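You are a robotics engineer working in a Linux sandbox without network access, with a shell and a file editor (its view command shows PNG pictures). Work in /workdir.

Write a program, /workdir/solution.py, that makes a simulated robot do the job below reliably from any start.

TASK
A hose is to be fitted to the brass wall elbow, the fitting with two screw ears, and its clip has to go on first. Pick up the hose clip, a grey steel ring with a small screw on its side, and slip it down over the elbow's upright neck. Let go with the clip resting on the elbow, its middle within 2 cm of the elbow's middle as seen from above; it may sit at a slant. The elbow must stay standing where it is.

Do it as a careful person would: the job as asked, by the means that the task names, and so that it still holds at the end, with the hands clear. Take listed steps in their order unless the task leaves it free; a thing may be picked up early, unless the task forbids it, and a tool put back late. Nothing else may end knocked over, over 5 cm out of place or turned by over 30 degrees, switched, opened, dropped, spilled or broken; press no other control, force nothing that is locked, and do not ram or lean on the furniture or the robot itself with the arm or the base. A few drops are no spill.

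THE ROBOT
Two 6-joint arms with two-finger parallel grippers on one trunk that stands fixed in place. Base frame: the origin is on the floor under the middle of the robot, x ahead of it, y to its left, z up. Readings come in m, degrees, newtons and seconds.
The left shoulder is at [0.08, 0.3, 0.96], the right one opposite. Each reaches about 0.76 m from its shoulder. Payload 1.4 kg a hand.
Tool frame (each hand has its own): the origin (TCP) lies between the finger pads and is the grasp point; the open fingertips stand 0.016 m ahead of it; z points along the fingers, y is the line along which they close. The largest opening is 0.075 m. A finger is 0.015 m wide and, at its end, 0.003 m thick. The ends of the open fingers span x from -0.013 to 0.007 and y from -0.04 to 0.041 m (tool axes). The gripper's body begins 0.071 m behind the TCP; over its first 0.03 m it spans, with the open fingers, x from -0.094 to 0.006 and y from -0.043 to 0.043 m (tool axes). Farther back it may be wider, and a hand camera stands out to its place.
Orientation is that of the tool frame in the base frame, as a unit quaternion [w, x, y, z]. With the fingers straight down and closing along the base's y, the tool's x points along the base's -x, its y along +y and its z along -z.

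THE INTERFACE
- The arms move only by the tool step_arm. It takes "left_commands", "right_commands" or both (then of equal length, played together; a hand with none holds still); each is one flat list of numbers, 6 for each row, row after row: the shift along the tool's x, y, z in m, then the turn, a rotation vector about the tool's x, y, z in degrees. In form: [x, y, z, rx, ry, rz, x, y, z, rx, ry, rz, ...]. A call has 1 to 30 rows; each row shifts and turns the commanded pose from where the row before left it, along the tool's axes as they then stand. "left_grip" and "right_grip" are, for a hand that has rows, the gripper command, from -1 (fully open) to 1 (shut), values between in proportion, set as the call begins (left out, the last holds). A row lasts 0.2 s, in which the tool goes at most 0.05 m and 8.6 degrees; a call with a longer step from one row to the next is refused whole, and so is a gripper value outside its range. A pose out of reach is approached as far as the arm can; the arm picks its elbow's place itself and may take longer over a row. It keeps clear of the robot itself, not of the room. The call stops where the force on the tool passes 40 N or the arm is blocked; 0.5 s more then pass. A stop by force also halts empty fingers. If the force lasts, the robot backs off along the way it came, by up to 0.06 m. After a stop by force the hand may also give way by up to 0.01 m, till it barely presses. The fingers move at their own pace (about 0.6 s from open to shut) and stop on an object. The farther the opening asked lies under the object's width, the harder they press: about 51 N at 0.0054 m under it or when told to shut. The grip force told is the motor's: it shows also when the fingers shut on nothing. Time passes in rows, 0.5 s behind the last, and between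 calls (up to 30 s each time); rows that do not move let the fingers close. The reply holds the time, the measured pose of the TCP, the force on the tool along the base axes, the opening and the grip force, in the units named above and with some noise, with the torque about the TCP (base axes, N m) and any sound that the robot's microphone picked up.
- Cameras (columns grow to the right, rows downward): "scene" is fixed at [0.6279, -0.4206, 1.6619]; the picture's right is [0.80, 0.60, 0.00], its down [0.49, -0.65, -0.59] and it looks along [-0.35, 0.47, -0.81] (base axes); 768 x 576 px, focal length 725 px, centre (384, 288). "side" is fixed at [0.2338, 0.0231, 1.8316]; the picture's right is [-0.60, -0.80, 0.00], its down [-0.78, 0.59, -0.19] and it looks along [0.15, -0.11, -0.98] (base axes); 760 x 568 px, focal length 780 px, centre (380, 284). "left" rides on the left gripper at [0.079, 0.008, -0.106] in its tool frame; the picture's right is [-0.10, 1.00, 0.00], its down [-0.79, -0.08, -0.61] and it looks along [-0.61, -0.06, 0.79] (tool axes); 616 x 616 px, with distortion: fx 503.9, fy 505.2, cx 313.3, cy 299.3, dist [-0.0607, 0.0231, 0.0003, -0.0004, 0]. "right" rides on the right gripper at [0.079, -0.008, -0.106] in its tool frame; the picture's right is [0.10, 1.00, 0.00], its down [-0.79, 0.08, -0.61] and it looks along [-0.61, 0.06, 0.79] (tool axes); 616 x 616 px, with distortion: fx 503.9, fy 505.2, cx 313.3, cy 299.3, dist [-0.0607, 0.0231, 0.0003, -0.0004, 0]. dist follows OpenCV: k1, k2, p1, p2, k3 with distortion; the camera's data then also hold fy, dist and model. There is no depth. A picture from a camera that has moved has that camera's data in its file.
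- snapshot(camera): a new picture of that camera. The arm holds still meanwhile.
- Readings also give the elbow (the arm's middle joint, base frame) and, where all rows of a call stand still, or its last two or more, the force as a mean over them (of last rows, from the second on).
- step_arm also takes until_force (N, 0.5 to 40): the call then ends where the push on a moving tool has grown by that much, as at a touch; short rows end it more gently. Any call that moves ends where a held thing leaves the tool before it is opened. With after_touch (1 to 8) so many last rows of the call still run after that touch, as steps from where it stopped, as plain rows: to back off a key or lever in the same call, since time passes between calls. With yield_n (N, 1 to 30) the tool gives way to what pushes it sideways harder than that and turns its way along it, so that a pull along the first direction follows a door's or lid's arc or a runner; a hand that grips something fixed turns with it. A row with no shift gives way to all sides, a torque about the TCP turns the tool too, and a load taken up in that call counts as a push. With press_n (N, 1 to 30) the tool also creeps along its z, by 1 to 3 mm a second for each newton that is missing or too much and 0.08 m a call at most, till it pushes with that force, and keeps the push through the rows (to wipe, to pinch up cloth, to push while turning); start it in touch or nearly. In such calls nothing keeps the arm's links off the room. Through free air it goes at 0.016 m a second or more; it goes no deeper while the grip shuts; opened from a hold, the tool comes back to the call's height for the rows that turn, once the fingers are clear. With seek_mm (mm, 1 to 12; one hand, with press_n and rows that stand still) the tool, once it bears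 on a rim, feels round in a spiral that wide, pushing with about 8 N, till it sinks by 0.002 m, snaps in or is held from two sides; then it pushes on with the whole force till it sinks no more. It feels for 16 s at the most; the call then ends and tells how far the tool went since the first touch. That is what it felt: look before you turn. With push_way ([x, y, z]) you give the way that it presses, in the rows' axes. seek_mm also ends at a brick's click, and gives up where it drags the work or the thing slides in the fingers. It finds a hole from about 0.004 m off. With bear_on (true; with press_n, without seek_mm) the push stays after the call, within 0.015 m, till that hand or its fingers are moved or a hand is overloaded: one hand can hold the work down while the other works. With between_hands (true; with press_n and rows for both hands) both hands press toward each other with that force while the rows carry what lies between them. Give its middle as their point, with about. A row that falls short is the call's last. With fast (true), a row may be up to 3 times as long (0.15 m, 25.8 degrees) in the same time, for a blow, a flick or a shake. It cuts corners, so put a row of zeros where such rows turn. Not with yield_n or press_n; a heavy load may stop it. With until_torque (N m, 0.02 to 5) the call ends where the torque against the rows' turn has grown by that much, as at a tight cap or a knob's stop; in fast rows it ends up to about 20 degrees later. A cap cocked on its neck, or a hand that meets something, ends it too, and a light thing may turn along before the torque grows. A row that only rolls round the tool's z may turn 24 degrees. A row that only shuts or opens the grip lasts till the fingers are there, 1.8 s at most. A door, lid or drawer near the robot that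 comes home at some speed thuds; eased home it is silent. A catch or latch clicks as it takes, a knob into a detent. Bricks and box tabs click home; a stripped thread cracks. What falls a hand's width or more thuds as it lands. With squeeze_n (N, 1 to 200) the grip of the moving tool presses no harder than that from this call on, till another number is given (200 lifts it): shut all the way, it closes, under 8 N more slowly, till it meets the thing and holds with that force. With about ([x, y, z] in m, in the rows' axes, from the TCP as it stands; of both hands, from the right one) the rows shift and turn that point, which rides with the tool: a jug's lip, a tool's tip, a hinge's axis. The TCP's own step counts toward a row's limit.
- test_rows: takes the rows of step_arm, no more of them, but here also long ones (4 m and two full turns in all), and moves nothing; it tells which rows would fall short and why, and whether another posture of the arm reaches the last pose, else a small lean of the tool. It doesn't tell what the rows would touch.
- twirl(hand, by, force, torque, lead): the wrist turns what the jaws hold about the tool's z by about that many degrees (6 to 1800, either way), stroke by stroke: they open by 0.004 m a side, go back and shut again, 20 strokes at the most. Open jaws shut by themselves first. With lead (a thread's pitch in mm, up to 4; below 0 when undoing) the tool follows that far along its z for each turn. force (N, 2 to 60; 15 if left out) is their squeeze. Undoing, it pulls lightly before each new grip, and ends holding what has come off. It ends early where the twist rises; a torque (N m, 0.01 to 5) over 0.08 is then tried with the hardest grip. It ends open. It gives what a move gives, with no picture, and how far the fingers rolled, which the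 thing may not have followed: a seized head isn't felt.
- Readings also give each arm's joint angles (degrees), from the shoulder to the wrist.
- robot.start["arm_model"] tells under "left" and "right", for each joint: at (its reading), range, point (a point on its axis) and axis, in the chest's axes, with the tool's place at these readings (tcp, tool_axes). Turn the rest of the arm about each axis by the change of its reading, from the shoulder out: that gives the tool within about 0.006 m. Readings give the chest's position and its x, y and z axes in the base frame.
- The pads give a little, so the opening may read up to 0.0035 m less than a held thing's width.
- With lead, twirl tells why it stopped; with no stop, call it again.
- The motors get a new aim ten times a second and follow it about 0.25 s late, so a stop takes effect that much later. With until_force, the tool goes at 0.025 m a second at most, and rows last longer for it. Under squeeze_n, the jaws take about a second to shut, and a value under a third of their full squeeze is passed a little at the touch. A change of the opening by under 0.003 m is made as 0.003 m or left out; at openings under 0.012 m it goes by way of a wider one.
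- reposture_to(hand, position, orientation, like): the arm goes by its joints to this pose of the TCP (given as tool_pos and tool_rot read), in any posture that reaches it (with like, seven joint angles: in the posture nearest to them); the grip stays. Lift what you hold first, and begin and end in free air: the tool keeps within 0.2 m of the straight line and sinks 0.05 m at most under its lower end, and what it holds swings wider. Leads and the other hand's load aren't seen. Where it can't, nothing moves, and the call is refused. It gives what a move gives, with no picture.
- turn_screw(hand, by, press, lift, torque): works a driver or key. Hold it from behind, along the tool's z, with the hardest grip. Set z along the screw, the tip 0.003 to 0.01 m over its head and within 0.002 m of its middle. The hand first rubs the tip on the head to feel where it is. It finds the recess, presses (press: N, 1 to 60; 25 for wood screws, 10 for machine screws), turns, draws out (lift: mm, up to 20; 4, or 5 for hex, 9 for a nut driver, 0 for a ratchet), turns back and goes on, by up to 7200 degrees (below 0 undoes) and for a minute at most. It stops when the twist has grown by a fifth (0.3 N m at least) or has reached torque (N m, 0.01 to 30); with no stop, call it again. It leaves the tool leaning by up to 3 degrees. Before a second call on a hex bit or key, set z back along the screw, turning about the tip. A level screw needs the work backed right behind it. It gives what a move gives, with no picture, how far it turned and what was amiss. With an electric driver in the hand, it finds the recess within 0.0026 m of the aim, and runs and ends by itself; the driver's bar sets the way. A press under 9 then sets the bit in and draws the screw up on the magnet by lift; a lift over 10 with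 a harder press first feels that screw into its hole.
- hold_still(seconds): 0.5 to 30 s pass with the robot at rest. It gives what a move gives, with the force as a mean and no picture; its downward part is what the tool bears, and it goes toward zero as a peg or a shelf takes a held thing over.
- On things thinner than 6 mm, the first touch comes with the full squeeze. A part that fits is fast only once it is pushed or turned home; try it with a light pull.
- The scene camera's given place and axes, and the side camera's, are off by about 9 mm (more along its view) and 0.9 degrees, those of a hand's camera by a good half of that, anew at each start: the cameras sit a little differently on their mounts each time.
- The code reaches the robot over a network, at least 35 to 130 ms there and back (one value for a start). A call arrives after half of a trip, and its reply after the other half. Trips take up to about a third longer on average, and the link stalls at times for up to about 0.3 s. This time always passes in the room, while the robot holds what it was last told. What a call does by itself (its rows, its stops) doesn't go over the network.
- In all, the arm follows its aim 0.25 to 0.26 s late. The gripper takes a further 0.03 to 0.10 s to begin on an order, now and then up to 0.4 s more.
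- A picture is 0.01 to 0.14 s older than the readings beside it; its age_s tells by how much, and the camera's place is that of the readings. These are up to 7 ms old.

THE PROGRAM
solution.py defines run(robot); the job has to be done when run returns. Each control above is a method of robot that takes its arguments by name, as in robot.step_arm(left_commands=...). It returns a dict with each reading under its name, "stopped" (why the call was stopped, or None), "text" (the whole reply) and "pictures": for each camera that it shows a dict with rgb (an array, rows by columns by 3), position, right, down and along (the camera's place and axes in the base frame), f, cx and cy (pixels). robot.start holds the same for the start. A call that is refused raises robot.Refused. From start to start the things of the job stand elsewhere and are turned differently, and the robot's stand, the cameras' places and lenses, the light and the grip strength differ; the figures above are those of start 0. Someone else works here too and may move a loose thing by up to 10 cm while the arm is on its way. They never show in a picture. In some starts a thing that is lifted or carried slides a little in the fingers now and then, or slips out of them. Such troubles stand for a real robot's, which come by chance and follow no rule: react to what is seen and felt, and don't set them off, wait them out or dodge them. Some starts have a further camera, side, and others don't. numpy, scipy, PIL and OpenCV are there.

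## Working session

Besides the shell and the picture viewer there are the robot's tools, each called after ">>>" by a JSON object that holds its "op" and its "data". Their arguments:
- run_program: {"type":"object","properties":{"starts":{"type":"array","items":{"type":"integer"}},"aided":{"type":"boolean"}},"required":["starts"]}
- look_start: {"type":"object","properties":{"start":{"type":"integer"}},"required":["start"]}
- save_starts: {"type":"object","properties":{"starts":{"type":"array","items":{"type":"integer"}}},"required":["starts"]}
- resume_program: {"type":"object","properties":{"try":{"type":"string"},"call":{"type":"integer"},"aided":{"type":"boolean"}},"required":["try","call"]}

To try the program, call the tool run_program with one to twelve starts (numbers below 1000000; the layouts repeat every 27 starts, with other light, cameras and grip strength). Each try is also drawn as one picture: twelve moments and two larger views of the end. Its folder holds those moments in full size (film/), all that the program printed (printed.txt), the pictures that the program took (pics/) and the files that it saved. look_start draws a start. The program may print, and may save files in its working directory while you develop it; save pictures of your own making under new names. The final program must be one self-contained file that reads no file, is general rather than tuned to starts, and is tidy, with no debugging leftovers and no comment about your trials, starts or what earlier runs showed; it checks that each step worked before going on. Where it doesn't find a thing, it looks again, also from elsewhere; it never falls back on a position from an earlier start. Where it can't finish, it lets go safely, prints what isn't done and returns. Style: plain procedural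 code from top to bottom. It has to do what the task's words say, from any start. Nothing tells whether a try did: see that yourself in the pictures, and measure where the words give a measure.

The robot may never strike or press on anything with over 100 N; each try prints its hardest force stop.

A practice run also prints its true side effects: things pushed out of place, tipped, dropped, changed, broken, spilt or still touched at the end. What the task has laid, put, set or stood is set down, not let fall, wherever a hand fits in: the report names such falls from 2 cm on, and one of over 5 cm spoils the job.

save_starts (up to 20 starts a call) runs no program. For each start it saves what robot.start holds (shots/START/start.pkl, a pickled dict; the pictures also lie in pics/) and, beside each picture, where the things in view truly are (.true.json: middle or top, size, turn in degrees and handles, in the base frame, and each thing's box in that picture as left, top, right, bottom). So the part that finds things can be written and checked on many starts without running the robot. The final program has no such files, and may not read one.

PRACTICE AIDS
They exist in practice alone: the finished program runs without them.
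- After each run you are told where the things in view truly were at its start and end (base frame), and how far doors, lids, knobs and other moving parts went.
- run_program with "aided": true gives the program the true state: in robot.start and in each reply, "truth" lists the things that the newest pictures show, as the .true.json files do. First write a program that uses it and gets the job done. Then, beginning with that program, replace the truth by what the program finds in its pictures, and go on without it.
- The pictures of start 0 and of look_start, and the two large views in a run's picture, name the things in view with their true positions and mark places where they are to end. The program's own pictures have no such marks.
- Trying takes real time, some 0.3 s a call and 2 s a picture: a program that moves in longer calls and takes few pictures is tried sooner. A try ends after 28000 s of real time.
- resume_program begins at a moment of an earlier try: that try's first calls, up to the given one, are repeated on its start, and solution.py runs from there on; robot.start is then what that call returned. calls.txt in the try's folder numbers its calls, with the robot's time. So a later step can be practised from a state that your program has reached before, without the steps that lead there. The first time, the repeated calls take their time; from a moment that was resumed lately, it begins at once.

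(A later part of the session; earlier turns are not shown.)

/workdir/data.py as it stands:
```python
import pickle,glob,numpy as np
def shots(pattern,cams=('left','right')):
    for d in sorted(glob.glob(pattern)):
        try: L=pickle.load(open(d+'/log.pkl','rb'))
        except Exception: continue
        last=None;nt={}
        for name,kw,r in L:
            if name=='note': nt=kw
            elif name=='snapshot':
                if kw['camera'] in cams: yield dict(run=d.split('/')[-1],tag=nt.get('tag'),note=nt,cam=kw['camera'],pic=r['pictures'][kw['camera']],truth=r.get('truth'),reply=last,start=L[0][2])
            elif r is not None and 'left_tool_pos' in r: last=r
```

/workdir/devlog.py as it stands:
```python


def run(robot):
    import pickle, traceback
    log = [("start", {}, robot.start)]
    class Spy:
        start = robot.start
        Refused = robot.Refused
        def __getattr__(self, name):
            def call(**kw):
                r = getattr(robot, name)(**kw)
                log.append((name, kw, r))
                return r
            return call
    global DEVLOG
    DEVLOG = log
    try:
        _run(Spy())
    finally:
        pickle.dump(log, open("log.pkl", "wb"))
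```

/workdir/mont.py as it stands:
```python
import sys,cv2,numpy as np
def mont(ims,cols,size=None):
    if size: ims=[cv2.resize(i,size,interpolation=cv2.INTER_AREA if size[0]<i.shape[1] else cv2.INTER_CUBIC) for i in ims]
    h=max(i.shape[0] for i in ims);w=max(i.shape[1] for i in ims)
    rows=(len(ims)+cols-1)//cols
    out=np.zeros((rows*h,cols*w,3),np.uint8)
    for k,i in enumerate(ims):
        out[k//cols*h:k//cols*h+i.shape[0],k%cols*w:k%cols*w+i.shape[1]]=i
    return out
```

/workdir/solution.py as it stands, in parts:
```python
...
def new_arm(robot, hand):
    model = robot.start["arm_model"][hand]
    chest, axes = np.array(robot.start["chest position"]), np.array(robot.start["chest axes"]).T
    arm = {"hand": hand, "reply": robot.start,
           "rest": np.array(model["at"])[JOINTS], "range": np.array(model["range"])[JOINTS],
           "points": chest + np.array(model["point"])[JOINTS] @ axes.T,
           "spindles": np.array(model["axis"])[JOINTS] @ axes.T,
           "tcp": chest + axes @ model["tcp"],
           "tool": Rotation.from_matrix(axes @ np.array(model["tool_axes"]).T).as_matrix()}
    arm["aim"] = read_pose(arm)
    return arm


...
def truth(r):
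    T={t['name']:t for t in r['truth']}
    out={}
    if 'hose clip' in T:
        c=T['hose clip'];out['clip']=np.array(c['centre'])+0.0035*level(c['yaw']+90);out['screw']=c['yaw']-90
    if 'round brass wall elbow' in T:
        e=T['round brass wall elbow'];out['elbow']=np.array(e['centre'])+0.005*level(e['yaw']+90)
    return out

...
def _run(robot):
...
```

View /workdir/v/m1.jpg

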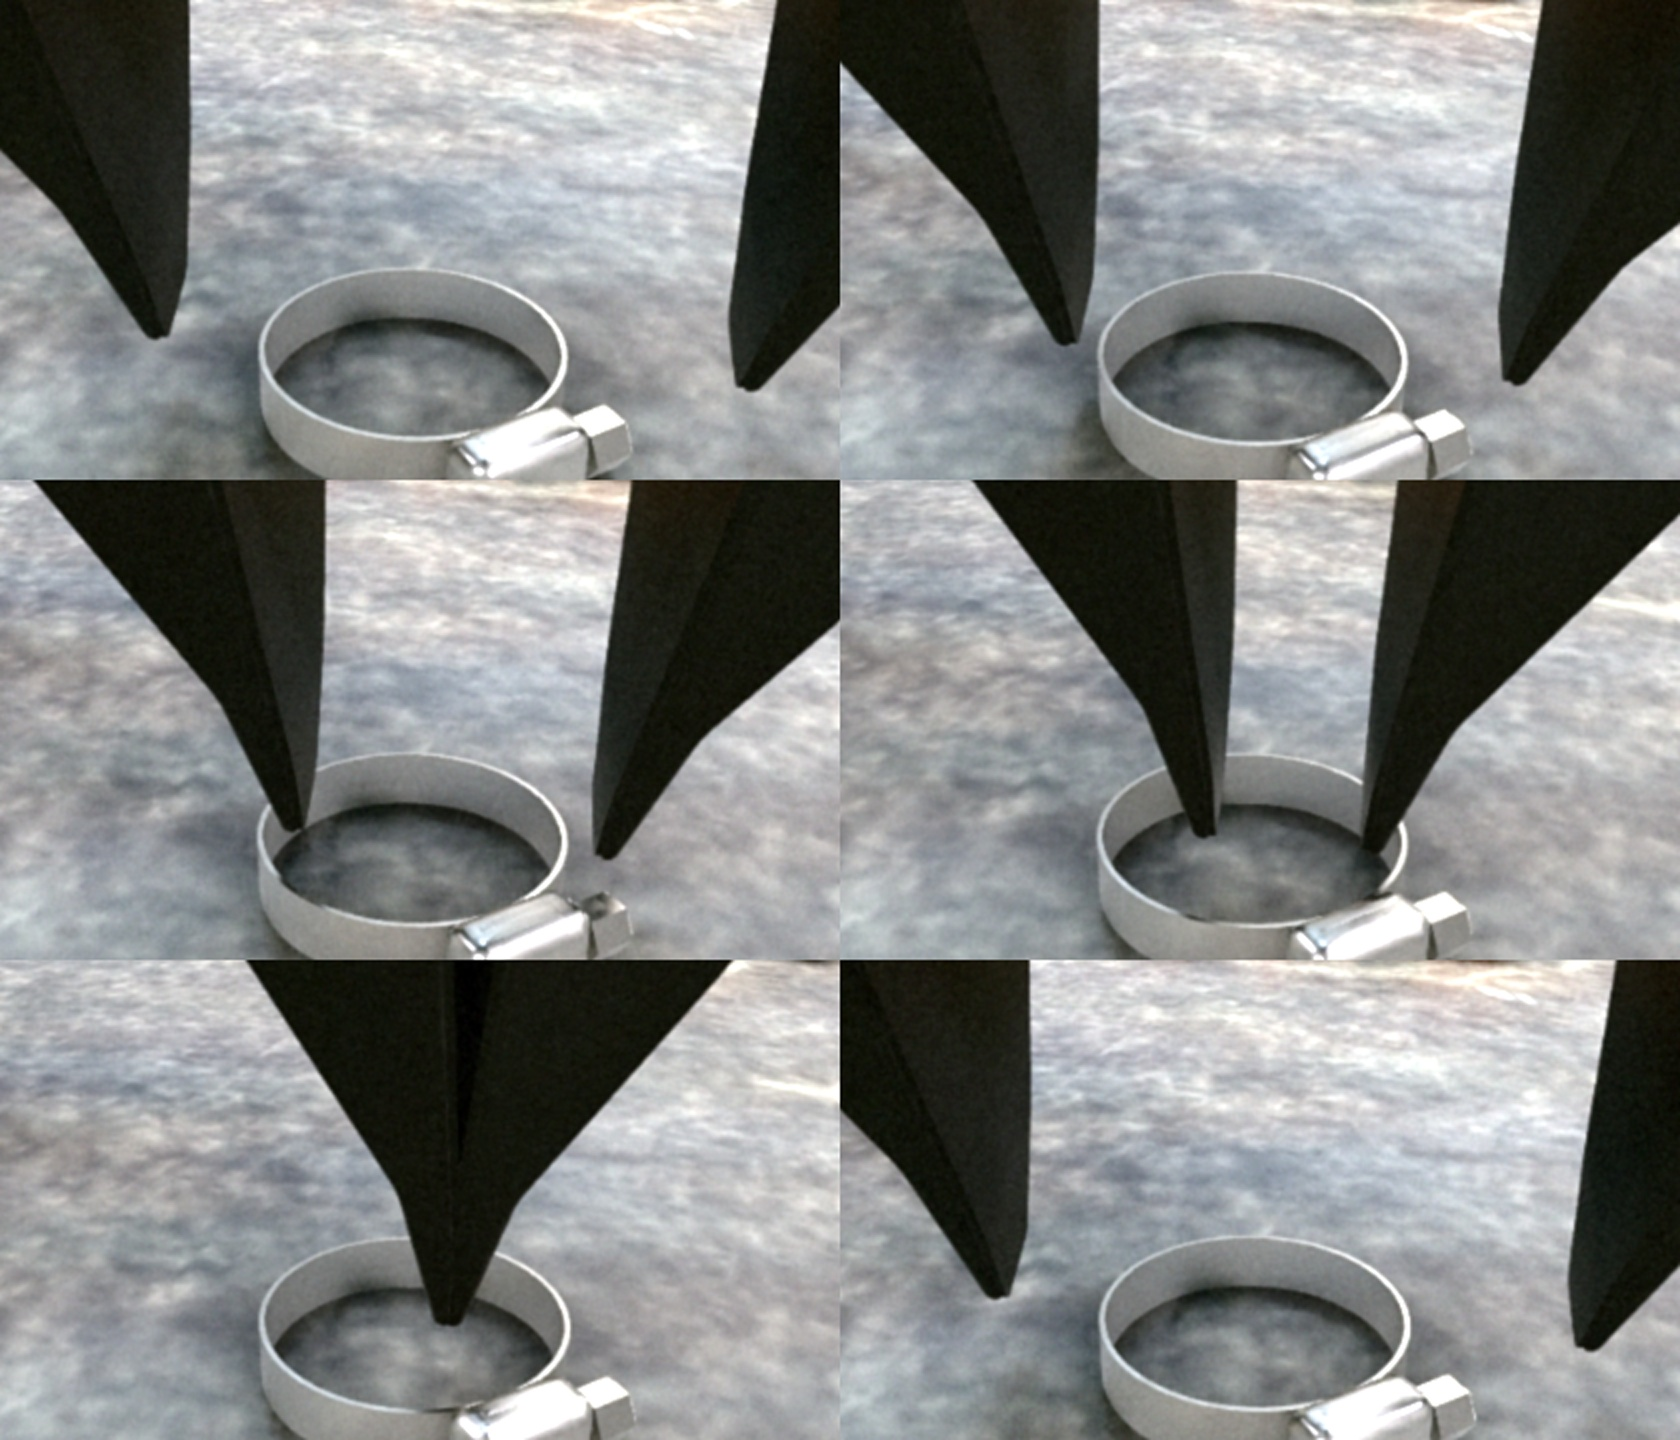

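```bash
mkdir -p /workdir/src && cd /workdir && cat > src/a_head.py <<'E'
"""Slips the hose clip over the upright neck of the brass wall elbow.

Both parts are found by fitting their outlines to the pictures. The hand camera guides the grasp and the
fitting step by step, since the arm's own readings are less exact than the play between ring and neck.
Lengths are in metres and angles in degrees, unless a rotation vector is meant.
"""
import cv2
import numpy as np
from scipy.spatial.transform import Rotation

UP = np.array([0.0, 0.0, 1.0])
COUNTER = 0.90
WORK_AREA = np.array([[0.30, -0.52], [0.80, 0.52]])

# The clip's frame lies in the middle of its upper rim, with x toward the screw.
RING_OUTER, RING_INNER, BAND, RIM_HEIGHT = 0.021, 0.020, 0.0086, 0.0103
# The elbow's frame lies in the middle of its top face, with x along the side outlet.
COLLAR, ELBOW_HEIGHT, OUTLET_HEIGHT = 0.0162, 0.0335, 0.021

# The lowest corner of the fingers, in the tool frame.
TIP = np.array([0.006, 0.0, 0.016])
FULL_OPENING = 0.075
JOINTS = [0, 1, 3, 4, 5, 6]

# What a picture shows on the inner side of an edge.
EITHER, LIGHTER, DARKER, BRASS = 0, 1, -1, 2


# ---------------------------------------------------------------- geometry

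def turn(vector):
    return Rotation.from_rotvec(vector).as_matrix()


def turn_between(start, end):
    return Rotation.from_matrix(end @ start.T).as_rotvec()


def yawed(angle):
    return turn(np.radians(angle) * UP)


def levelling(normal):
    """The shortest rotation vector that sets a normal upright."""
    return np.cross(normal, UP) / np.sinc(np.arccos(np.clip(normal[2], -0.99, 1)) / np.pi)


def slant(thing):
    return np.degrees(np.linalg.norm(levelling(thing["axes"][:, 2])))


def level(angle):
    return np.array([np.cos(np.radians(angle)), np.sin(np.radians(angle)), 0.0])


def bearing(vector):
    return np.degrees(np.arctan2(vector[1], vector[0]))


def wrapped(angle):
    return (angle + 180) % 360 - 180


def apart(one, other):
    """Distance as seen from above."""
    return np.linalg.norm((one - other)[..., :2], axis=-1)


def at_height(point, height):
    return np.array([point[0], point[1], COUNTER + height])


def placed(thing, points):
    return thing["centre"] + points @ thing["axes"].T


def circle(radius, z, x=0.0, y=0.0):
    angle = np.radians(np.arange(0, 360, 7.5))
    return np.column_stack([x + radius * np.cos(angle), y + radius * np.sin(angle), np.full(len(angle), z)])


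def box(xs, ys, zs):
    return np.array([[x, y, z] for x in xs for y in ys for z in zs])


# ---------------------------------------------------------------- shapes, as convex parts

RING = np.vstack([circle(RING_OUTER, 0), circle(RING_OUTER, -BAND)])
HOUSING = np.vstack([box((0.0212, 0.028), (-0.0075, 0.0075), (0.0005, -0.0091)),
                     box((0.0222, 0.027), (-0.0065, 0.0065), (0.0017, -RIM_HEIGHT))])
ELBOW_PARTS = [
    np.vstack([circle(COLLAR, 0), circle(0.0157, -0.0075)]),
    np.vstack([circle(0.0121, -0.003), circle(0.0121, -0.0195), circle(0.0109, -0.031)]),
    np.vstack([circle(0.0105, x, -0.023)[:, ::-1] for x in (0, 0.0254)]),
    np.vstack([circle(radius, z, 0, y) for z in (-0.0303, -ELBOW_HEIGHT)
               for radius, y in ((0.0069, 0.0201), (0.0069, -0.0201), (0.0103, 0))]),
]
BORE = circle(0.0102, -0.0003)
EAR_HOLES = [circle(0.0034, -0.0303, 0, y) for y in (0.0201, -0.0201)]
FINGER = np.vstack([box((0.006, -0.004), (0.0003, 0.0026), (0.016,)), box((0.007, -0.015), (0, 0.0072), (-0.009,))])


def finger(side, opening):
    return (FINGER + [0, opening / 2, 0]) * [1, side, 1]


E
cat > src/b_vision.py <<'E'
# ---------------------------------------------------------------- pictures

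def view_of(picture):
    """A picture's camera, with its brightness and its brass colour after a white balance."""
    rgb = picture["rgb"].astype(np.float32)
    lighter = rgb[rgb.mean(2) >= np.percentile(rgb.mean(2), 55)]
    rgb = cv2.GaussianBlur(rgb * (128 / np.maximum(np.median(lighter, axis=0), 1)), (0, 0), 0.6)
    axes = Rotation.from_matrix([picture["right"], picture["down"], picture["along"]]).as_matrix()
    return {"eye": np.array(picture["position"]), "axes": axes, "centre": np.array([picture["cx"], picture["cy"]]) - 0.5,
            "focal": np.array([picture["f"], picture.get("fy", picture["f"])]), "dist": np.array(picture.get("dist", [0.0] * 5)),
            "grey": rgb.mean(2), "brass": rgb @ np.float32([-0.6, 2.0, -1.4]), "red": rgb[..., 0] - rgb[..., 1],
            "hidden": np.zeros(rgb.shape[:2], np.uint8), "doubt": (0.002, 0.01)}


def project(view, points):
    seen = (points - view["eye"]) @ view["axes"].T
    depth = np.maximum(seen[..., 2], 1e-3)
    x, y = np.clip(seen[..., 0] / depth, -2, 2), np.clip(seen[..., 1] / depth, -2, 2)
    k1, k2, p1, p2, k3 = view["dist"]
    rr = x * x + y * y
    radial = 1 + rr * (k1 + rr * (k2 + rr * k3))
    bent = [x * radial + 2 * p1 * x * y + p2 * (rr + 2 * x * x), y * radial + 2 * p2 * x * y + p1 * (rr + 2 * y * y)]
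    return np.stack(bent, -1) * view["focal"] + view["centre"]


def ray(view, pixel):
    flat = cv2.undistortPoints(np.reshape((pixel - view["centre"]) / view["focal"], (1, 1, 2)), np.eye(3), view["dist"])
    return np.append(flat, 1) @ view["axes"]


def sample(image, pixels):
    return cv2.remap(image, pixels.astype(np.float32), None, cv2.INTER_CUBIC, borderMode=cv2.BORDER_REPLICATE)


def visible(view, pixels):
    inside = ((pixels > 2) & (pixels < np.array(view["grey"].shape[::-1]) - 3)).all(-1)
    index = np.where(inside[..., None], pixels, 0).astype(int)
    return inside & (view["hidden"][index[..., 1], index[..., 0]] == 0)


def silhouette(view, parts):
    mask = np.zeros_like(view["hidden"])
    for part in parts:
        cv2.fillConvexPoly(mask, cv2.convexHull(np.int32(project(view, part) * 16)), 1, shift=4)
    return mask


# ---------------------------------------------------------------- fitting outlines

def outline(see, points):
    return points[cv2.convexHull(see(points).astype(np.float32), clockwise=True, returnPoints=False)[:, 0]]


def inward_of(sides):
    return sides[:, ::-1] * [1, -1] / (np.linalg.norm(sides, axis=1)[:, None] + 1e-9)


def within(see, loop, edges, margin):
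    """Which edge points lie more than `margin` pixels inside a convex loop."""
    corners = see(loop)
    inward = inward_of(np.roll(corners, -1, 0) - corners)
    return (see(edges[:, :3]) @ inward.T - (corners * inward).sum(1)).min(1) > margin


def trace(see, loop, kind):
    """Evenly spaced rows along a loop: the point, its inward direction in the picture, and the kind of edge."""
    loop = np.vstack([loop, loop[:1]])
    run = np.r_[0, np.cumsum(np.linalg.norm(np.diff(loop, axis=0), axis=1))]
    at = np.arange(0.0006, run[-1], 0.0012)
    sides = np.diff(see(loop), axis=0)[np.searchsorted(run, at) - 1]
    return np.column_stack([np.interp(at, run, column) for column in loop.T] + [inward_of(sides), np.full(len(at), kind)])


def ring_edges(see):
    mouth = circle(RING_INNER, 0)
    wall, floor = trace(see, outline(see, RING), EITHER), trace(see, circle(RING_INNER, -BAND), EITHER)
    return np.vstack([trace(see, circle(RING_OUTER, 0), LIGHTER), trace(see, mouth, DARKER),
                      wall[wall[:, 2] < -0.001], floor[within(see, mouth, floor, 1)]])


def housing_edges(see):
    edges = trace(see, outline(see, HOUSING), LIGHTER)
    behind = within(see, outline(see, RING), edges, 0) & (edges[:, 2] < 0)
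    return edges[~behind]


def elbow_edges(see):
    loops = [outline(see, part) for part in ELBOW_PARTS]
    face = trace(see, circle(COLLAR, 0), LIGHTER)
    found = [trace(see, BORE, DARKER), face[within(see, loops[0], face, 2)]]
    for part, loop, kind in [(loop, loop, BRASS) for loop in loops] + [(loops[-1], hole, DARKER) for hole in EAR_HOLES]:
        edges = trace(see, loop, kind)
        for other in loops:
            if other is not part:
                edges = edges[~within(see, other, edges, -1)]
        found.append(edges)
    return np.vstack(found)


def edge_candidates(view, pixels, edges, reach):
    """Offsets across each expected edge at which the picture has an edge of that kind, and their strength (0 to 1)."""
    steps = np.arange(-reach - 0.5, reach + 0.51, 0.5)
    inward, kind = edges[:, None, 3:5], edges[:, 5:6]
    line, along = pixels[:, None] + steps[:, None] * inward, inward[..., ::-1] * [1, -1]
    profile = sum(np.where(kind == BRASS, sample(view["brass"], line + k * along), sample(view["grey"], line + k * along))
                  for k in (-1, 0, 1)) / 3
    slope = profile[:, 2:] - profile[:, :-2]
    slope = np.where(kind == EITHER, np.abs(slope), np.maximum(slope * np.sign(kind), 0))
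    before, here, after = slope[:, :-2], slope[:, 1:-1], slope[:, 2:]
    peak = (here > before) & (here >= after)
    offsets = steps[2:-2] + peak * 0.25 * (after - before) / np.maximum(2 * here - before - after, 1e-6)
    return offsets, peak * here ** 2 / (here ** 2 + 36)


def fit(view, shape, guess, reach=0.001, doubt=None):
    """Moves a guessed pose till the shape's edges lie on the picture's; the score tells how many of them do.

    `reach` is about how far off the guess may look, `doubt` how far its height and its tilt (radians) may be off.
    """
    height, tilt = doubt or view["doubt"]
    prior = 1 / np.array([0.02, 0.02, height, tilt, tilt, 0.3]) ** 2
    centre, axes = guess["centre"], guess["axes"]
    widest = max(1.4, reach * view["focal"][0] / np.linalg.norm(centre - view["eye"]))
    for width in [*np.geomspace(widest, 0.7, int(3 * np.log(widest / 0.7)) + 2), 0.7]:
        edges = shape(lambda points: project(view, centre + points @ axes.T))
        spokes = edges[:, :3] @ axes.T
        pixels = project(view, centre + spokes)
        shown = visible(view, pixels)
        if shown.mean() < 0.3:
            return dict(guess, score=0.0, share=0.0)
        edges, spokes, pixels = edges[shown], spokes[shown], pixels[shown]
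        offsets, strength = edge_candidates(view, pixels, edges, np.ceil(2.5 * width))
        motions = list(np.eye(3)) + [np.cross(axis, spokes) for axis in axes.T]
        jacobian = np.column_stack([((project(view, centre + spokes + 1e-5 * motion) - pixels) * edges[:, 3:5]).sum(1) / 1e-5
                                    for motion in motions])
        drift = np.r_[centre - guess["centre"], axes.T @ turn_between(guess["axes"], axes)]
        change = np.zeros(6)
        for _ in range(5):
            votes = strength * np.exp(-0.5 * ((offsets - (jacobian @ change)[:, None]) / width) ** 2)
            weight = votes.sum(1) / (votes.sum(1) + 0.3) / width ** 2
            target = (votes * offsets).sum(1) / (votes.sum(1) + 1e-9)
            change = np.linalg.solve(jacobian.T * weight @ jacobian + np.diag(prior), jacobian.T @ (weight * target) - prior * drift)
        centre, axes = centre + change[:3], axes @ turn(change[3:])
    return {"centre": centre, "axes": axes, "score": votes.max(1).mean(), "share": shown.mean()}


def best_of(things):
    return max(things, key=lambda thing: thing["score"] * min(1, thing["share"] / 0.7), default={"score": 0.0, "share": 0.0})


# ---------------------------------------------------------------- finding the parts

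def ring_places(view, count):
    """Where a top view of the counter has edges all round a circle of the clip's size."""
    xs, ys = (np.arange(low, high, 0.001) for low, high in WORK_AREA.T)
    grid = np.stack(np.broadcast_arrays(xs, ys[:, None], COUNTER + RIM_HEIGHT), -1)
    pixels = project(view, grid)
    top = sample(cv2.GaussianBlur(view["grey"], (0, 0), 0.7), pixels)
    slope = cv2.Sobel(top, -1, 1, 0) + 1j * cv2.Sobel(top, -1, 0, 1)
    usable = visible(view, pixels) & (sample(cv2.blur(view["red"], (5, 5)), pixels) < 18)
    lines = usable * slope ** 2 / (np.abs(slope) ** 2 + 30 ** 2)
    spokes = np.arange(-27, 28) + 1j * np.arange(-27, 28)[:, None]
    ring = np.exp(-0.5 * ((np.abs(spokes) - 1000 * RING_OUTER + 0.5) / 1.6) ** 2 + 2j * np.angle(spokes))
    response = cv2.filter2D(lines.real, -1, ring.real) + cv2.filter2D(lines.imag, -1, ring.imag)
    peaks = (response == cv2.dilate(response, np.ones((7, 7)))) & usable & (response > 0)
    return grid[peaks][np.argsort(-response[peaks])[:count]], np.sort(response[peaks])[::-1][:count] / np.abs(ring).sum()


def with_screw(view, clip):
    """Turns the clip's frame about its axis till x points at the screw."""
    def support(axes):
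        edges = housing_edges(lambda points: project(view, clip["centre"] + points @ axes.T))
        pixels = project(view, clip["centre"] + edges[:, :3] @ axes.T)
        offsets, strength = edge_candidates(view, pixels, edges, 4)
        return (visible(view, pixels) * (strength ** 3 * np.exp(-0.5 * (offsets / 1.2) ** 2)).max(1)).mean()
    return dict(clip, axes=max((clip["axes"] @ yawed(angle) for angle in range(0, 360, 3)), key=support))


def spot_clip(view):
    guesses = [{"centre": place, "axes": np.eye(3)} for place in ring_places(view, 8)[0]]
    return best_of([fit(view, ring_edges, guess, 0.002) for guess in guesses])


def spot_elbow(view):
    brass = (view["brass"] > 0.25 * view["grey"] + 5) & (view["red"] > 0)
    count, _, stats, middles = cv2.connectedComponentsWithStats(cv2.morphologyEx(np.uint8(brass), cv2.MORPH_CLOSE, np.ones((3, 3))))
    fits = []
    for area, middle in zip(stats[1:, cv2.CC_STAT_AREA], middles[1:]):
        way = ray(view, middle)
        depth = (COUNTER + ELBOW_HEIGHT / 2 - view["eye"][2]) / min(way[2], -1e-3)
        place = at_height(view["eye"] + depth * way, ELBOW_HEIGHT)
        size = area * (depth / view["focal"][0]) ** 2
        if 0.0003 < size < 0.003 and (WORK_AREA[0] < place[:2]).all() and (place[:2] < WORK_AREA[1]).all():
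            fits += [fit(view, elbow_edges, {"centre": place, "axes": yawed(angle)}, 0.004) for angle in range(0, 360, 30)]
    return best_of(fits)


def camera_shift(view, tcp, axes):
    """How far the hand camera truly sits from its given place (tool axes), told by the open fingertips."""
    light = np.clip(view["grey"], 45, 95)
    rows, sums = [], []
    for side in (-1, 1):
        tip = tcp + axes @ (TIP + [0, side * (FULL_OPENING / 2 + 0.0015), 0])
        pixel = project(view, tip)
        x, y = np.int32(pixel)
        pattern = silhouette(view, [tcp + finger(side, FULL_OPENING) @ axes.T])[y - 12:y + 36, x - 24:x + 24]
        match = cv2.matchTemplate(light[y - 72:y + 96, x - 84:x + 84], 1 - np.float32(pattern), cv2.TM_CCOEFF_NORMED)
        _, quality, _, where = cv2.minMaxLoc(match)
        if quality < 0.75:
            return None
        way = ray(view, pixel + where - 60)
        across = np.eye(3) - np.outer(way, way) / (way @ way)
        rows.append(across)
        sums.append(across @ (tip - view["eye"]))
    return axes.T @ np.linalg.lstsq(np.vstack(rows), np.concatenate(sums), rcond=None)[0]


E
cat > build.sh <<'E'
#!/bin/bash
# sol.py = clean program; solution.py = dev (with spy) unless "final"
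cd /workdir; cat src/*.py > sol.py
if [ "$1" = final ]; then cp sol.py solution.py; else sed 's/^def run(robot)/def _run(robot)/' sol.py > solution.py; cat devlog.py >> solution.py; fi
E
chmod +x build.sh; cat src/*.py > sol.py
cat > dv.py <<'E'
from sol import *
from data import *
from mont import mont
def truth(things):
    T={t['name']:t for t in things or []};out={}
    if 'hose clip' in T:
        c=T['hose clip'];out['clip']=np.array(c['centre'])+0.0035*level(c['yaw']+90)+[0,0,.0043];out['screw']=c['yaw']-90;out['tilt']=c['tilt']
    if 'round brass wall elbow' in T:
        e=T['round brass wall elbow'];out['elbow']=np.array(e['centre'])+0.0046*level(e['yaw']+90);out['elbow'][2]=.9335;out['outlet']=e['yaw']-90
    return out
def crop(pic,view,things,r=110,k=3,txt='',c=None,flip=True):
    im=pic['rgb'][:,:,::-1].copy()
    if c is None: c=np.round(project(view,things[0][1]['centre']-[0,0,.008]))
    c=np.clip(c,0,np.array(im.shape[1::-1])-1)
    im=cv2.resize(cv2.getRectSubPix(im,(2*r+1,2*r+1),tuple(map(float,c))),None,fx=k,fy=k,interpolation=cv2.INTER_CUBIC)
    for (sh,t),col in zip(things,[(0,255,0),(255,0,255),(0,200,255),(255,255,0)]):
        if 'centre' not in t: continue
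        see=lambda p:project(view,placed(t,p))
        for p in see(sh(see)[:,:3]):
            q=((p-c+r+.5)*k-.5)*16;cv2.circle(im,(int(q[0]),int(q[1])),9,col,-1,cv2.LINE_AA,4)
    if flip: im=im[::-1,::-1].copy()
    cv2.putText(im,txt,(5,18),0,.5,(0,255,255),1,cv2.LINE_AA)
    return im
E
cat > t6.py <<'E'
from dv import *
import json,time
for n in range(40):
    S=pickle.load(open(f'shots/{n}/start.pkl','rb'));line=f'{n:2d}'
    for cam in('scene','side'):
        d=json.load(open(glob.glob(f'shots/{n}/pics/*{cam}.true.json')[0]));T=truth(d if isinstance(d,list) else d['things'])
        v=view_of(S['pictures'][cam]);t=time.time()
        P,R=ring_places(v,8);F=[fit(v,ring_edges,{'centre':p,'axes':np.eye(3)},.002) for p in P]
        ok=np.array(['clip' in T and apart(f['centre'],T['clip'])<.045 for f in F]);sc=np.array([f['score'] for f in F])
        e=spot_elbow(v)
        line+=f" | {cam} {'' if 'clip' in T else 'HID'} R {R[ok].max(initial=0):.2f}/{R[~ok].max(initial=0):.2f} S {sc[ok].max(initial=0):.2f}/{sc[~ok].max(initial=0):.2f} E {e['score']:.2f}"
        if e['score'] and 'elbow' in T: line+=f" {apart(e['centre'],T['elbow'])*1e3:3.0f}mm {wrapped(bearing(e['axes'][:,0])-T['outlet']):4.0f}"
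        elif 'elbow' not in T: line+=' HID'
    print(line,round(time.time()-t,1))
E
OMP_NUM_THREADS=1 python t6.py
```

```text
 0 | scene  R 0.63/0.30 S 0.69/0.31 E 0.73  14mm    0 | side  R 0.69/0.34 S 0.73/0.35 E 0.67  13mm    0 0.5
 1 | scene  R 0.43/0.39 S 0.57/0.32 E 0.72  22mm  179 | side  R 0.74/0.43 S 0.68/0.34 E 0.72   5mm    0 0.5
 2 | scene  R 0.65/0.37 S 0.60/0.35 E 0.75  19mm   -0 | side  R 0.73/0.36 S 0.75/0.27 E 0.69   7mm   -0 0.4
 3 | scene  R 0.53/0.37 S 0.57/0.39 E 0.75  18mm    2 | side  R 0.70/0.42 S 0.74/0.40 E 0.75  12mm   -0 2.0
 4 | scene  R 0.71/0.31 S 0.72/0.32 E 0.70   9mm -178 | side  R 0.65/0.37 S 0.63/0.23 E 0.61   8mm    1 0.5
 5 | scene  R 0.71/0.34 S 0.76/0.31 E 0.75   5mm   -2 | side  R 0.54/0.38 S 0.66/0.36 E 0.72  21mm    1 1.3
 6 | scene  R 0.66/0.41 S 0.71/0.38 E 0.79  26mm -180 | side  R 0.56/0.39 S 0.63/0.39 E 0.72  15mm    0 0.4
 7 | scene  R 0.52/0.34 S 0.57/0.29 E 0.69   6mm    1 | side  R 0.74/0.34 S 0.70/0.31 E 0.66  11mm   -0 2.0
 8 | scene  R 0.51/0.29 S 0.60/0.30 E 0.67  17mm   -0 | side  R 0.69/0.43 S 0.62/0.31 E 0.71   5mm   -0 1.1
 9 | scene  R 0.53/0.29 S 0.65/0.30 E 0.72   8mm    1 | side  R 0.52/0.33 S 0.78/0.36 E 0.71  14mm   -0 0.4
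10 | scene  R 0.69/0.37 S 0.73/0.37 E 0.68  19mm   -1 | side  R 0.69/0.39 S 0.69/0.39 E 0.72   2mm   -2 0.5
11 | scene  R 0.58/0.33 S 0.63/0.26 E 0.68  21mm   -1 | side  R 0.72/0.33 S 0.65/0.29 E 0.71  12mm   -1 0.5
12 | scene  R 0.57/0.32 S 0.74/0.31 E 0.70   5mm    1 | side  R 0.68/0.36 S 0.67/0.30 E 0.74   7mm   -0 0.5
13 | scene  R 0.60/0.39 S 0.69/0.47 E 0.74   6mm   -1 | side  R 0.72/0.37 S 0.71/0.32 E 0.74   6mm    1 0.5
14 | scene  R 0.59/0.34 S 0.72/0.38 E 0.62  20mm   -0 | side  R 0.54/0.37 S 0.64/0.23 E 0.72   7mm    0 0.4
15 | scene  R 0.49/0.39 S 0.66/0.40 E 0.79  20mm   -1 | side  R 0.66/0.36 S 0.57/0.30 E 0.73  12mm   -0 0.5
16 | scene  R 0.61/0.34 S 0.58/0.38 E 0.70   8mm   -0 | side  R 0.71/0.34 S 0.68/0.35 E 0.74   6mm    1 1.8
17 | scene  R 0.53/0.32 S 0.45/0.37 E 0.71   7mm    2 | side  R 0.75/0.36 S 0.68/0.39 E 0.69   7mm   -0 0.5
18 | scene  R 0.60/0.36 S 0.56/0.44 E 0.72  14mm   -1 | side  R 0.74/0.41 S 0.68/0.37 E 0.71   2mm   -1 0.5
19 | scene  R 0.51/0.38 S 0.59/0.38 E 0.79   5mm  179 | side  R 0.56/0.40 S 0.70/0.40 E 0.74  16mm   -1 0.4
20 | scene  R 0.73/0.38 S 0.61/0.39 E 0.65  30mm  178 | side  R 0.64/0.33 S 0.79/0.30 E 0.74   6mm   -1 0.5
21 | scene  R 0.61/0.30 S 0.71/0.28 E 0.70   5mm    1 | side  R 0.70/0.31 S 0.70/0.36 E 0.71   7mm   -0 0.8
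22 | scene  R 0.59/0.33 S 0.71/0.28 E 0.83  31mm   -2 | side  R 0.69/0.35 S 0.68/0.34 E 0.71   4mm   -0 0.8
23 | scene  R 0.57/0.37 S 0.63/0.45 E 0.64  36mm    2 | side  R 0.65/0.41 S 0.65/0.32 E 0.65   3mm   -0 1.8
24 | scene  R 0.62/0.35 S 0.50/0.29 E 0.78  12mm -180 | side  R 0.73/0.40 S 0.71/0.31 E 0.72   7mm    1 0.8
25 | scene  R 0.69/0.43 S 0.67/0.38 E 0.64  15mm   -1 | side  R 0.65/0.39 S 0.69/0.37 E 0.73  16mm    1 0.4
26 | scene  R 0.67/0.28 S 0.64/0.24 E 0.63  17mm    1 | side  R 0.57/0.35 S 0.80/0.31 E 0.74  11mm   -1 0.5
27 | scene  R 0.69/0.36 S 0.75/0.31 E 0.72  12mm    1 | side  R 0.50/0.40 S 0.71/0.38 E 0.73   7mm    1 0.4
28 | scene  R 0.69/0.36 S 0.63/0.28 E 0.67  11mm    2 | side  R 0.74/0.34 S 0.67/0.29 E 0.74   5mm   -0 2.1
29 | scene  R 0.66/0.31 S 0.66/0.31 E 0.72  14mm   -0 | side  R 0.69/0.33 S 0.73/0.23 E 0.70   9mm   -0 0.5
30 | scene  R 0.38/0.39 S 0.53/0.30 E 0.63  21mm    1 | side  R 0.64/0.35 S 0.82/0.34 E 0.68   6mm    0 0.5
31 | scene  R 0.73/0.38 S 0.72/0.31 E 0.70  19mm    2 | side  R 0.67/0.43 S 0.67/0.38 E 0.68   5mm    0 0.4
32 | scene  R 0.00/0.40 S 0.00/0.42 E 0.74  20mm   -2 | side  R 0.69/0.35 S 0.75/0.32 E 0.72   5mm    1 0.8
33 | scene  R 0.61/0.36 S 0.70/0.42 E 0.77  29mm -180 | side  R 0.49/0.34 S 0.77/0.32 E 0.67  10mm   -1 0.9
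34 | scene  R 0.61/0.28 S 0.73/0.29 E 0.70  12mm   -0 | side  R 0.73/0.39 S 0.70/0.30 E 0.69  19mm    2 0.9
35 | scene  R 0.71/0.40 S 0.73/0.45 E 0.74   9mm   -1 | side  R 0.71/0.34 S 0.66/0.31 E 0.71   5mm   -0 0.6
36 | scene  R 0.57/0.30 S 0.52/0.32 E 0.64  14mm    0 | side  R 0.69/0.35 S 0.72/0.35 E 0.69  19mm   -1 0.6
37 | scene  R 0.73/0.46 S 0.67/0.43 E 0.76  27mm   -1 | side  R 0.65/0.38 S 0.76/0.33 E 0.69  11mm   -0 1.7
38 | scene  R 0.62/0.40 S 0.64/0.34 E 0.70   5mm   -2 | side  R 0.62/0.38 S 0.65/0.35 E 0.76   9mm   -2 0.5
39 | scene  R 0.57/0.40 S 0.66/0.32 E 0.74   2mm    3 | side  R 0.58/0.44 S 0.72/0.43 E 0.78  13mm   -0 0.5
```

```bash
cd /workdir && cat > t7.py <<'E'
from dv import *
import sys,time
def rp(r,h):
    w,x,y,z=r[h+'_tool_rot'];return np.array(r[h+'_tool_pos']),Rotation.from_quat([x,y,z,w]).as_matrix()
cur=None;res=[]
for s in shots(sys.argv[1]):
    if s['tag'] in('shut','lifted','elbow1','elbow2','elbow3'): continue
    T=truth(s['truth']);v=view_of(s['pic']);v['doubt']=(.015,.1)
    p,A=rp(s['reply'],s['cam']);m=camera_shift(v,p,A)
    r=dict(run=s['run'][-3:]+s['cam'][0],tag=s['tag'],m=m,lean=s['note'].get('lean'))
    if 'clip' in T:
        P,R=ring_places(v,8);F=[fit(v,ring_edges,{'centre':p,'axes':np.eye(3)},.002) for p in P]
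        ok=np.array([apart(f['centre'],T['clip'])<.025 and abs(f['centre'][2]-.91)<.025 for f in F]);sc=np.array([f['score']*min(1,f['share']/.7) for f in F])
        r['vis']=visible(v,project(v,T['clip']+circle(.024,-.005))).mean();r['d']=np.linalg.norm(T['clip']-v['eye'])
        r['S']=(sc[ok].max(initial=0),sc[~ok].max(initial=0));r['R']=(R[ok].max(initial=0),R[~ok].max(initial=0))
        if r['S'][0]>.35:
            c=with_screw(v,F[np.argmax(sc*ok)]);r['screw']=wrapped(bearing(c['axes'][:,0])-T['screw'])
    if 'elbow' in T:
        e=spot_elbow(v);r['E']=e['score'];r['evis']=visible(v,project(v,T['elbow']+circle(.024,-.015))).mean()
        if e['score']: r['eerr']=(apart(e['centre'],T['elbow'])*1e3,wrapped(bearing(e['axes'][:,0])-T['outlet']),e['share'])
    res.append(r)
pickle.dump(res,open(sys.argv[2],'wb'))
E
export OMP_NUM_THREADS=1; (python t7.py 'runs/007_start*' v/r7.pkl & python t7.py 'runs/008_start*' v/r8.pkl; wait)
cat > t8.py <<'E'
import pickle,numpy as np
np.set_printoptions(suppress=True,linewidth=200)
R=pickle.load(open('v/r7.pkl','rb'))+pickle.load(open('v/r8.pkl','rb'))
by={}
for r in R: by.setdefault(r['run'],[]).append(r['m'])
for k,M in by.items():
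    G=np.array([m for m in M if m is not None])
    print(k,len(M),len(G),np.round(np.median(G,0)*1e3,1) if len(G) else '',np.round(np.abs(G-np.median(G,0)).max(0)*1e3,1) if len(G) else '')
C=[r for r in R if 'S' in r]
print('clip',len(C),'max false',np.round(sorted(r['S'][1] for r in C)[-8:],2))
for r in C:
    if (r['S'][0]<.45 and r['vis']>.8) or abs(r.get('screw',0))>8: print(r['run'],r['tag'],r['lean'],'d%.2f vis%.2f'%(r['d'],r['vis']),np.round(r['S'],2),np.round(r['R'],2),np.round(r.get('screw',999)))
s=np.array([r['screw'] for r in C if 'screw' in r]);print(len(s),np.percentile(s,[5,25,50,75,95]))
for r in R:
    if 'E' in r and ((r['E']<.5 and r['evis']>.8) or ('eerr' in r and r['E']>.35 and abs(r['eerr'][1])>10)): print('elbow',r['run'],r['tag'],r['lean'],round(r['evis'],2),round(r['E'],2),np.round(r.get('eerr',0),1))
print(sum('E' in r and r['E']>.5 for r in R))
E
python t8.py
```

```text
108r 3 3 [ 3.5  0.5 -3.7] [0.6 0.3 0.8]
109l 5 4 [-1.7  6.6  1.4] [0.2 0.1 0.3]
110l 3 3 [ 8.5 -6.7  2.1] [0.2 0.3 0.2]
111l 5 5 [-0.8 -0.1 -2.2] [0.4 0.3 0.7]
112r 3 1 [-3.3  7.4  3.5] [0. 0. 0.]
113r 3 2 [ 7.5 -2.6 -3.9] [0. 0. 0.]
114r 3 3 [11.7 -1.3 -0.3] [0.6 0.1 0.7]
115r 3 1 [ 8.6  1.  -8.1] [0. 0. 0.]
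116r 3 2 [-0.1 -6.3  4.6] [0.6 0.1 0. ]
117l 3 3 [ 4.3 -0.2 -2.7] [0.3 0.2 0.3]
118r 5 5 [-2.2 -1.4  2.3] [0.3 0.6 0.5]
119r 3 2 [-6.4  5.5  5.8] [0.1 0.2 0.2]
123l 10 9 [ 3.5 -2.7 -4.7] [0.9 0.8 0.9]
123r 5 3 [-0.5  3.9  6.6] [0.1 0.3 0.6]
127r 22 19 [ 6.1 -2.3  0.7] [1.2 0.7 0.7]
128r 22 17 [-0.5  1.4 -7.4] [0.7 0.7 0.7]
130r 22 17 [ 3.2 -4.   1.9] [0.8 0.6 0.9]
133l 22 16 [-3.9  0.6 13.7] [1.8 0.5 1. ]
135l 10 9 [-5.1  2.6  8.5] [0.5 0.5 0.6]
135r 11 10 [ 7.2 -1.6  0.1] [0.5 0.6 0.4]
clip 166 max false [0.41 0.42 0.42 0.43 0.44 0.44 0.73 0.8 ]
108r look2 24 d0.24 vis1.00 [0.17 0.33] [0.25 0.28] 999
112r look1 45 d0.22 vis1.00 [0.68 0.36] [0.4  0.28] 12.0
112r look2 45 d0.14 vis0.69 [0.61 0.39] [0.19 0.28] 110.0
117l far 24 d0.29 vis1.00 [0.52 0.2 ] [0.76 0.22] 17.0
117l look1 24 d0.22 vis1.00 [0.61 0.26] [0.76 0.21] 17.0
118r far 24 d0.29 vis1.00 [0.   0.41] [0.   0.53] 999
118r look1 24 d0.23 vis1.00 [0.36 0.19] [0.53 0.23] 80.0
118r look2 24 d0.18 vis1.00 [0.36 0.22] [0.49 0.22] -2.0
119r far 36 d0.29 vis1.00 [0.43 0.29] [0.42 0.36] 3.0
119r look2 36 d0.25 vis1.00 [0.31 0.35] [0.36 0.25] 999
123l elbow 25 d0.38 vis1.00 [0.31 0.35] [0.22 0.33] 999
123l elbow 25 d0.32 vis1.00 [0.28 0.37] [0.38 0.36] 999
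123l elbow 25 d0.31 vis1.00 [0.08 0.36] [0.19 0.39] 999
123l elbow 25 d0.30 vis1.00 [0.1  0.37] [0.18 0.49] 999
123l elbow 40 d0.34 vis1.00 [0.43 0.33] [0.46 0.54] -5.0
123l elbow 40 d0.32 vis1.00 [0.28 0.3 ] [0.29 0.42] 999
123l elbow 40 d0.34 vis1.00 [0.42 0.38] [0.33 0.44] -5.0
123r clip 40 d0.19 vis1.00 [0.5  0.24] [0.43 0.25] 13.0
123r go None d0.45 vis1.00 [0.   0.24] [0.   0.38] 999
128r clip 25 d0.17 vis1.00 [0.16 0.37] [0.51 0.27] 999
128r clip 30 d0.22 vis1.00 [0.45 0.31] [0.55 0.28] -152.0
128r clip 40 d0.19 vis1.00 [0.27 0.39] [0.44 0.24] 999
128r clip 25 d0.19 vis1.00 [0.18 0.31] [0.53 0.24] 999
128r go None d0.32 vis1.00 [0.   0.31] [0.   0.38] 999
130r clip 25 d0.20 vis1.00 [0.  0.8] [0.   0.56] 999
130r go None d0.42 vis1.00 [0.   0.26] [0.   0.33] 999
133l elbow 25 d0.25 vis1.00 [0.17 0.26] [0.3  0.31] 999
133l elbow 40 d0.29 vis1.00 [0.44 0.29] [0.43 0.4 ] -53.0
133l elbow 40 d0.26 vis1.00 [0.22 0.28] [0.32 0.47] 999
133l elbow 40 d0.28 vis1.00 [0.26 0.29] [0.37 0.49] 999
133l elbow 25 d0.24 vis0.52 [0.39 0.3 ] [0.39 0.3 ] -71.0
133l clip 25 d0.20 vis0.69 [0.72 0.22] [0.53 0.34] 9.0
135l elbow 25 d0.40 vis1.00 [0.1  0.35] [0.23 0.42] 999
135l elbow 25 d0.35 vis1.00 [0.33 0.41] [0.27 0.47] 999
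135l elbow 25 d0.34 vis1.00 [0.08 0.4 ] [0.19 0.48] 999
135l elbow 25 d0.33 vis1.00 [0.   0.41] [0.   0.32] 999
135l elbow 40 d0.35 vis1.00 [0.   0.29] [0.   0.45] 999
135l elbow 40 d0.37 vis1.00 [0.39 0.32] [0.37 0.39] 64.0
135r clip 40 d0.19 vis1.00 [0.4  0.34] [0.33 0.33] 1.0
135r go None d0.35 vis1.00 [0.   0.22] [0.   0.35] 999
115 [-4.84365369 -1.49908091  0.70536645  2.06341931 12.13361007]
elbow 111l far 30 1.0 0.34 [21.1 -1.5  1. ]
elbow 111l look1 30 1.0 0.33 [18.4 -0.9  1. ]
elbow 115r look1 24 1.0 0.08 [209.  -18.7   1. ]
elbow 115r look2 24 1.0 0.07 [230.2  49.2   1. ]
elbow 117l far 24 1.0 0.0 0
elbow 117l look1 24 1.0 0.16 [ 22.6 -44.9   1. ]
elbow 117l look2 24 0.88 0.0 0
elbow 127r clip 40 1.0 0.0 0
elbow 127r clip 25 1.0 0.16 [109.7 -13.3   1. ]
elbow 127r clip 10 1.0 0.0 0
elbow 128r clip 30 1.0 0.37 [10.4 -1.9  1. ]
elbow 128r clip 10 1.0 0.28 [ 7.2 -8.3  1. ]
elbow 128r go None 1.0 0.5 [ 5.5 -1.   1. ]
elbow 133l elbow 25 0.9 0.67 [  10.4 -176.4    0.8]
elbow 135l elbow 40 1.0 0.5 [7.2 2.4 1. ]
elbow 135r clip 25 1.0 0.42 [21.2  0.1  1. ]
78
```

```bash
cd /workdir && cat > t9.py <<'E'
from dv import *
want=[('108','look2',24),('112','look1',45),('112','look2',45),('117','far',24),('118','far',24),('118','look1',24),('119','look2',36),('123','clip',40),('128','clip',30),('128','clip',40),('130','clip',25)]
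ims=[]
for s in shots('runs/00[78]_start*'):
    k=(s['run'][-3:],s['tag'],s['note'].get('lean'))
    if k not in want: continue
    T=truth(s['truth']);v=view_of(s['pic']);v['doubt']=(.015,.1)
    if 'clip' not in T: continue
    c=spot_clip(v);c=with_screw(v,c)
    ims.append(crop(s['pic'],v,[(ring_edges,c),(housing_edges,c)],r=95,k=2,c=project(v,T['clip']),txt=f"{k} {c['score']:.2f}"))
cv2.imwrite('v/m1.jpg',mont(ims,5))
E
OMP_NUM_THREADS=1 python t9.py
```

```text
(no output)
```

View /workdir/v/m1.jpg

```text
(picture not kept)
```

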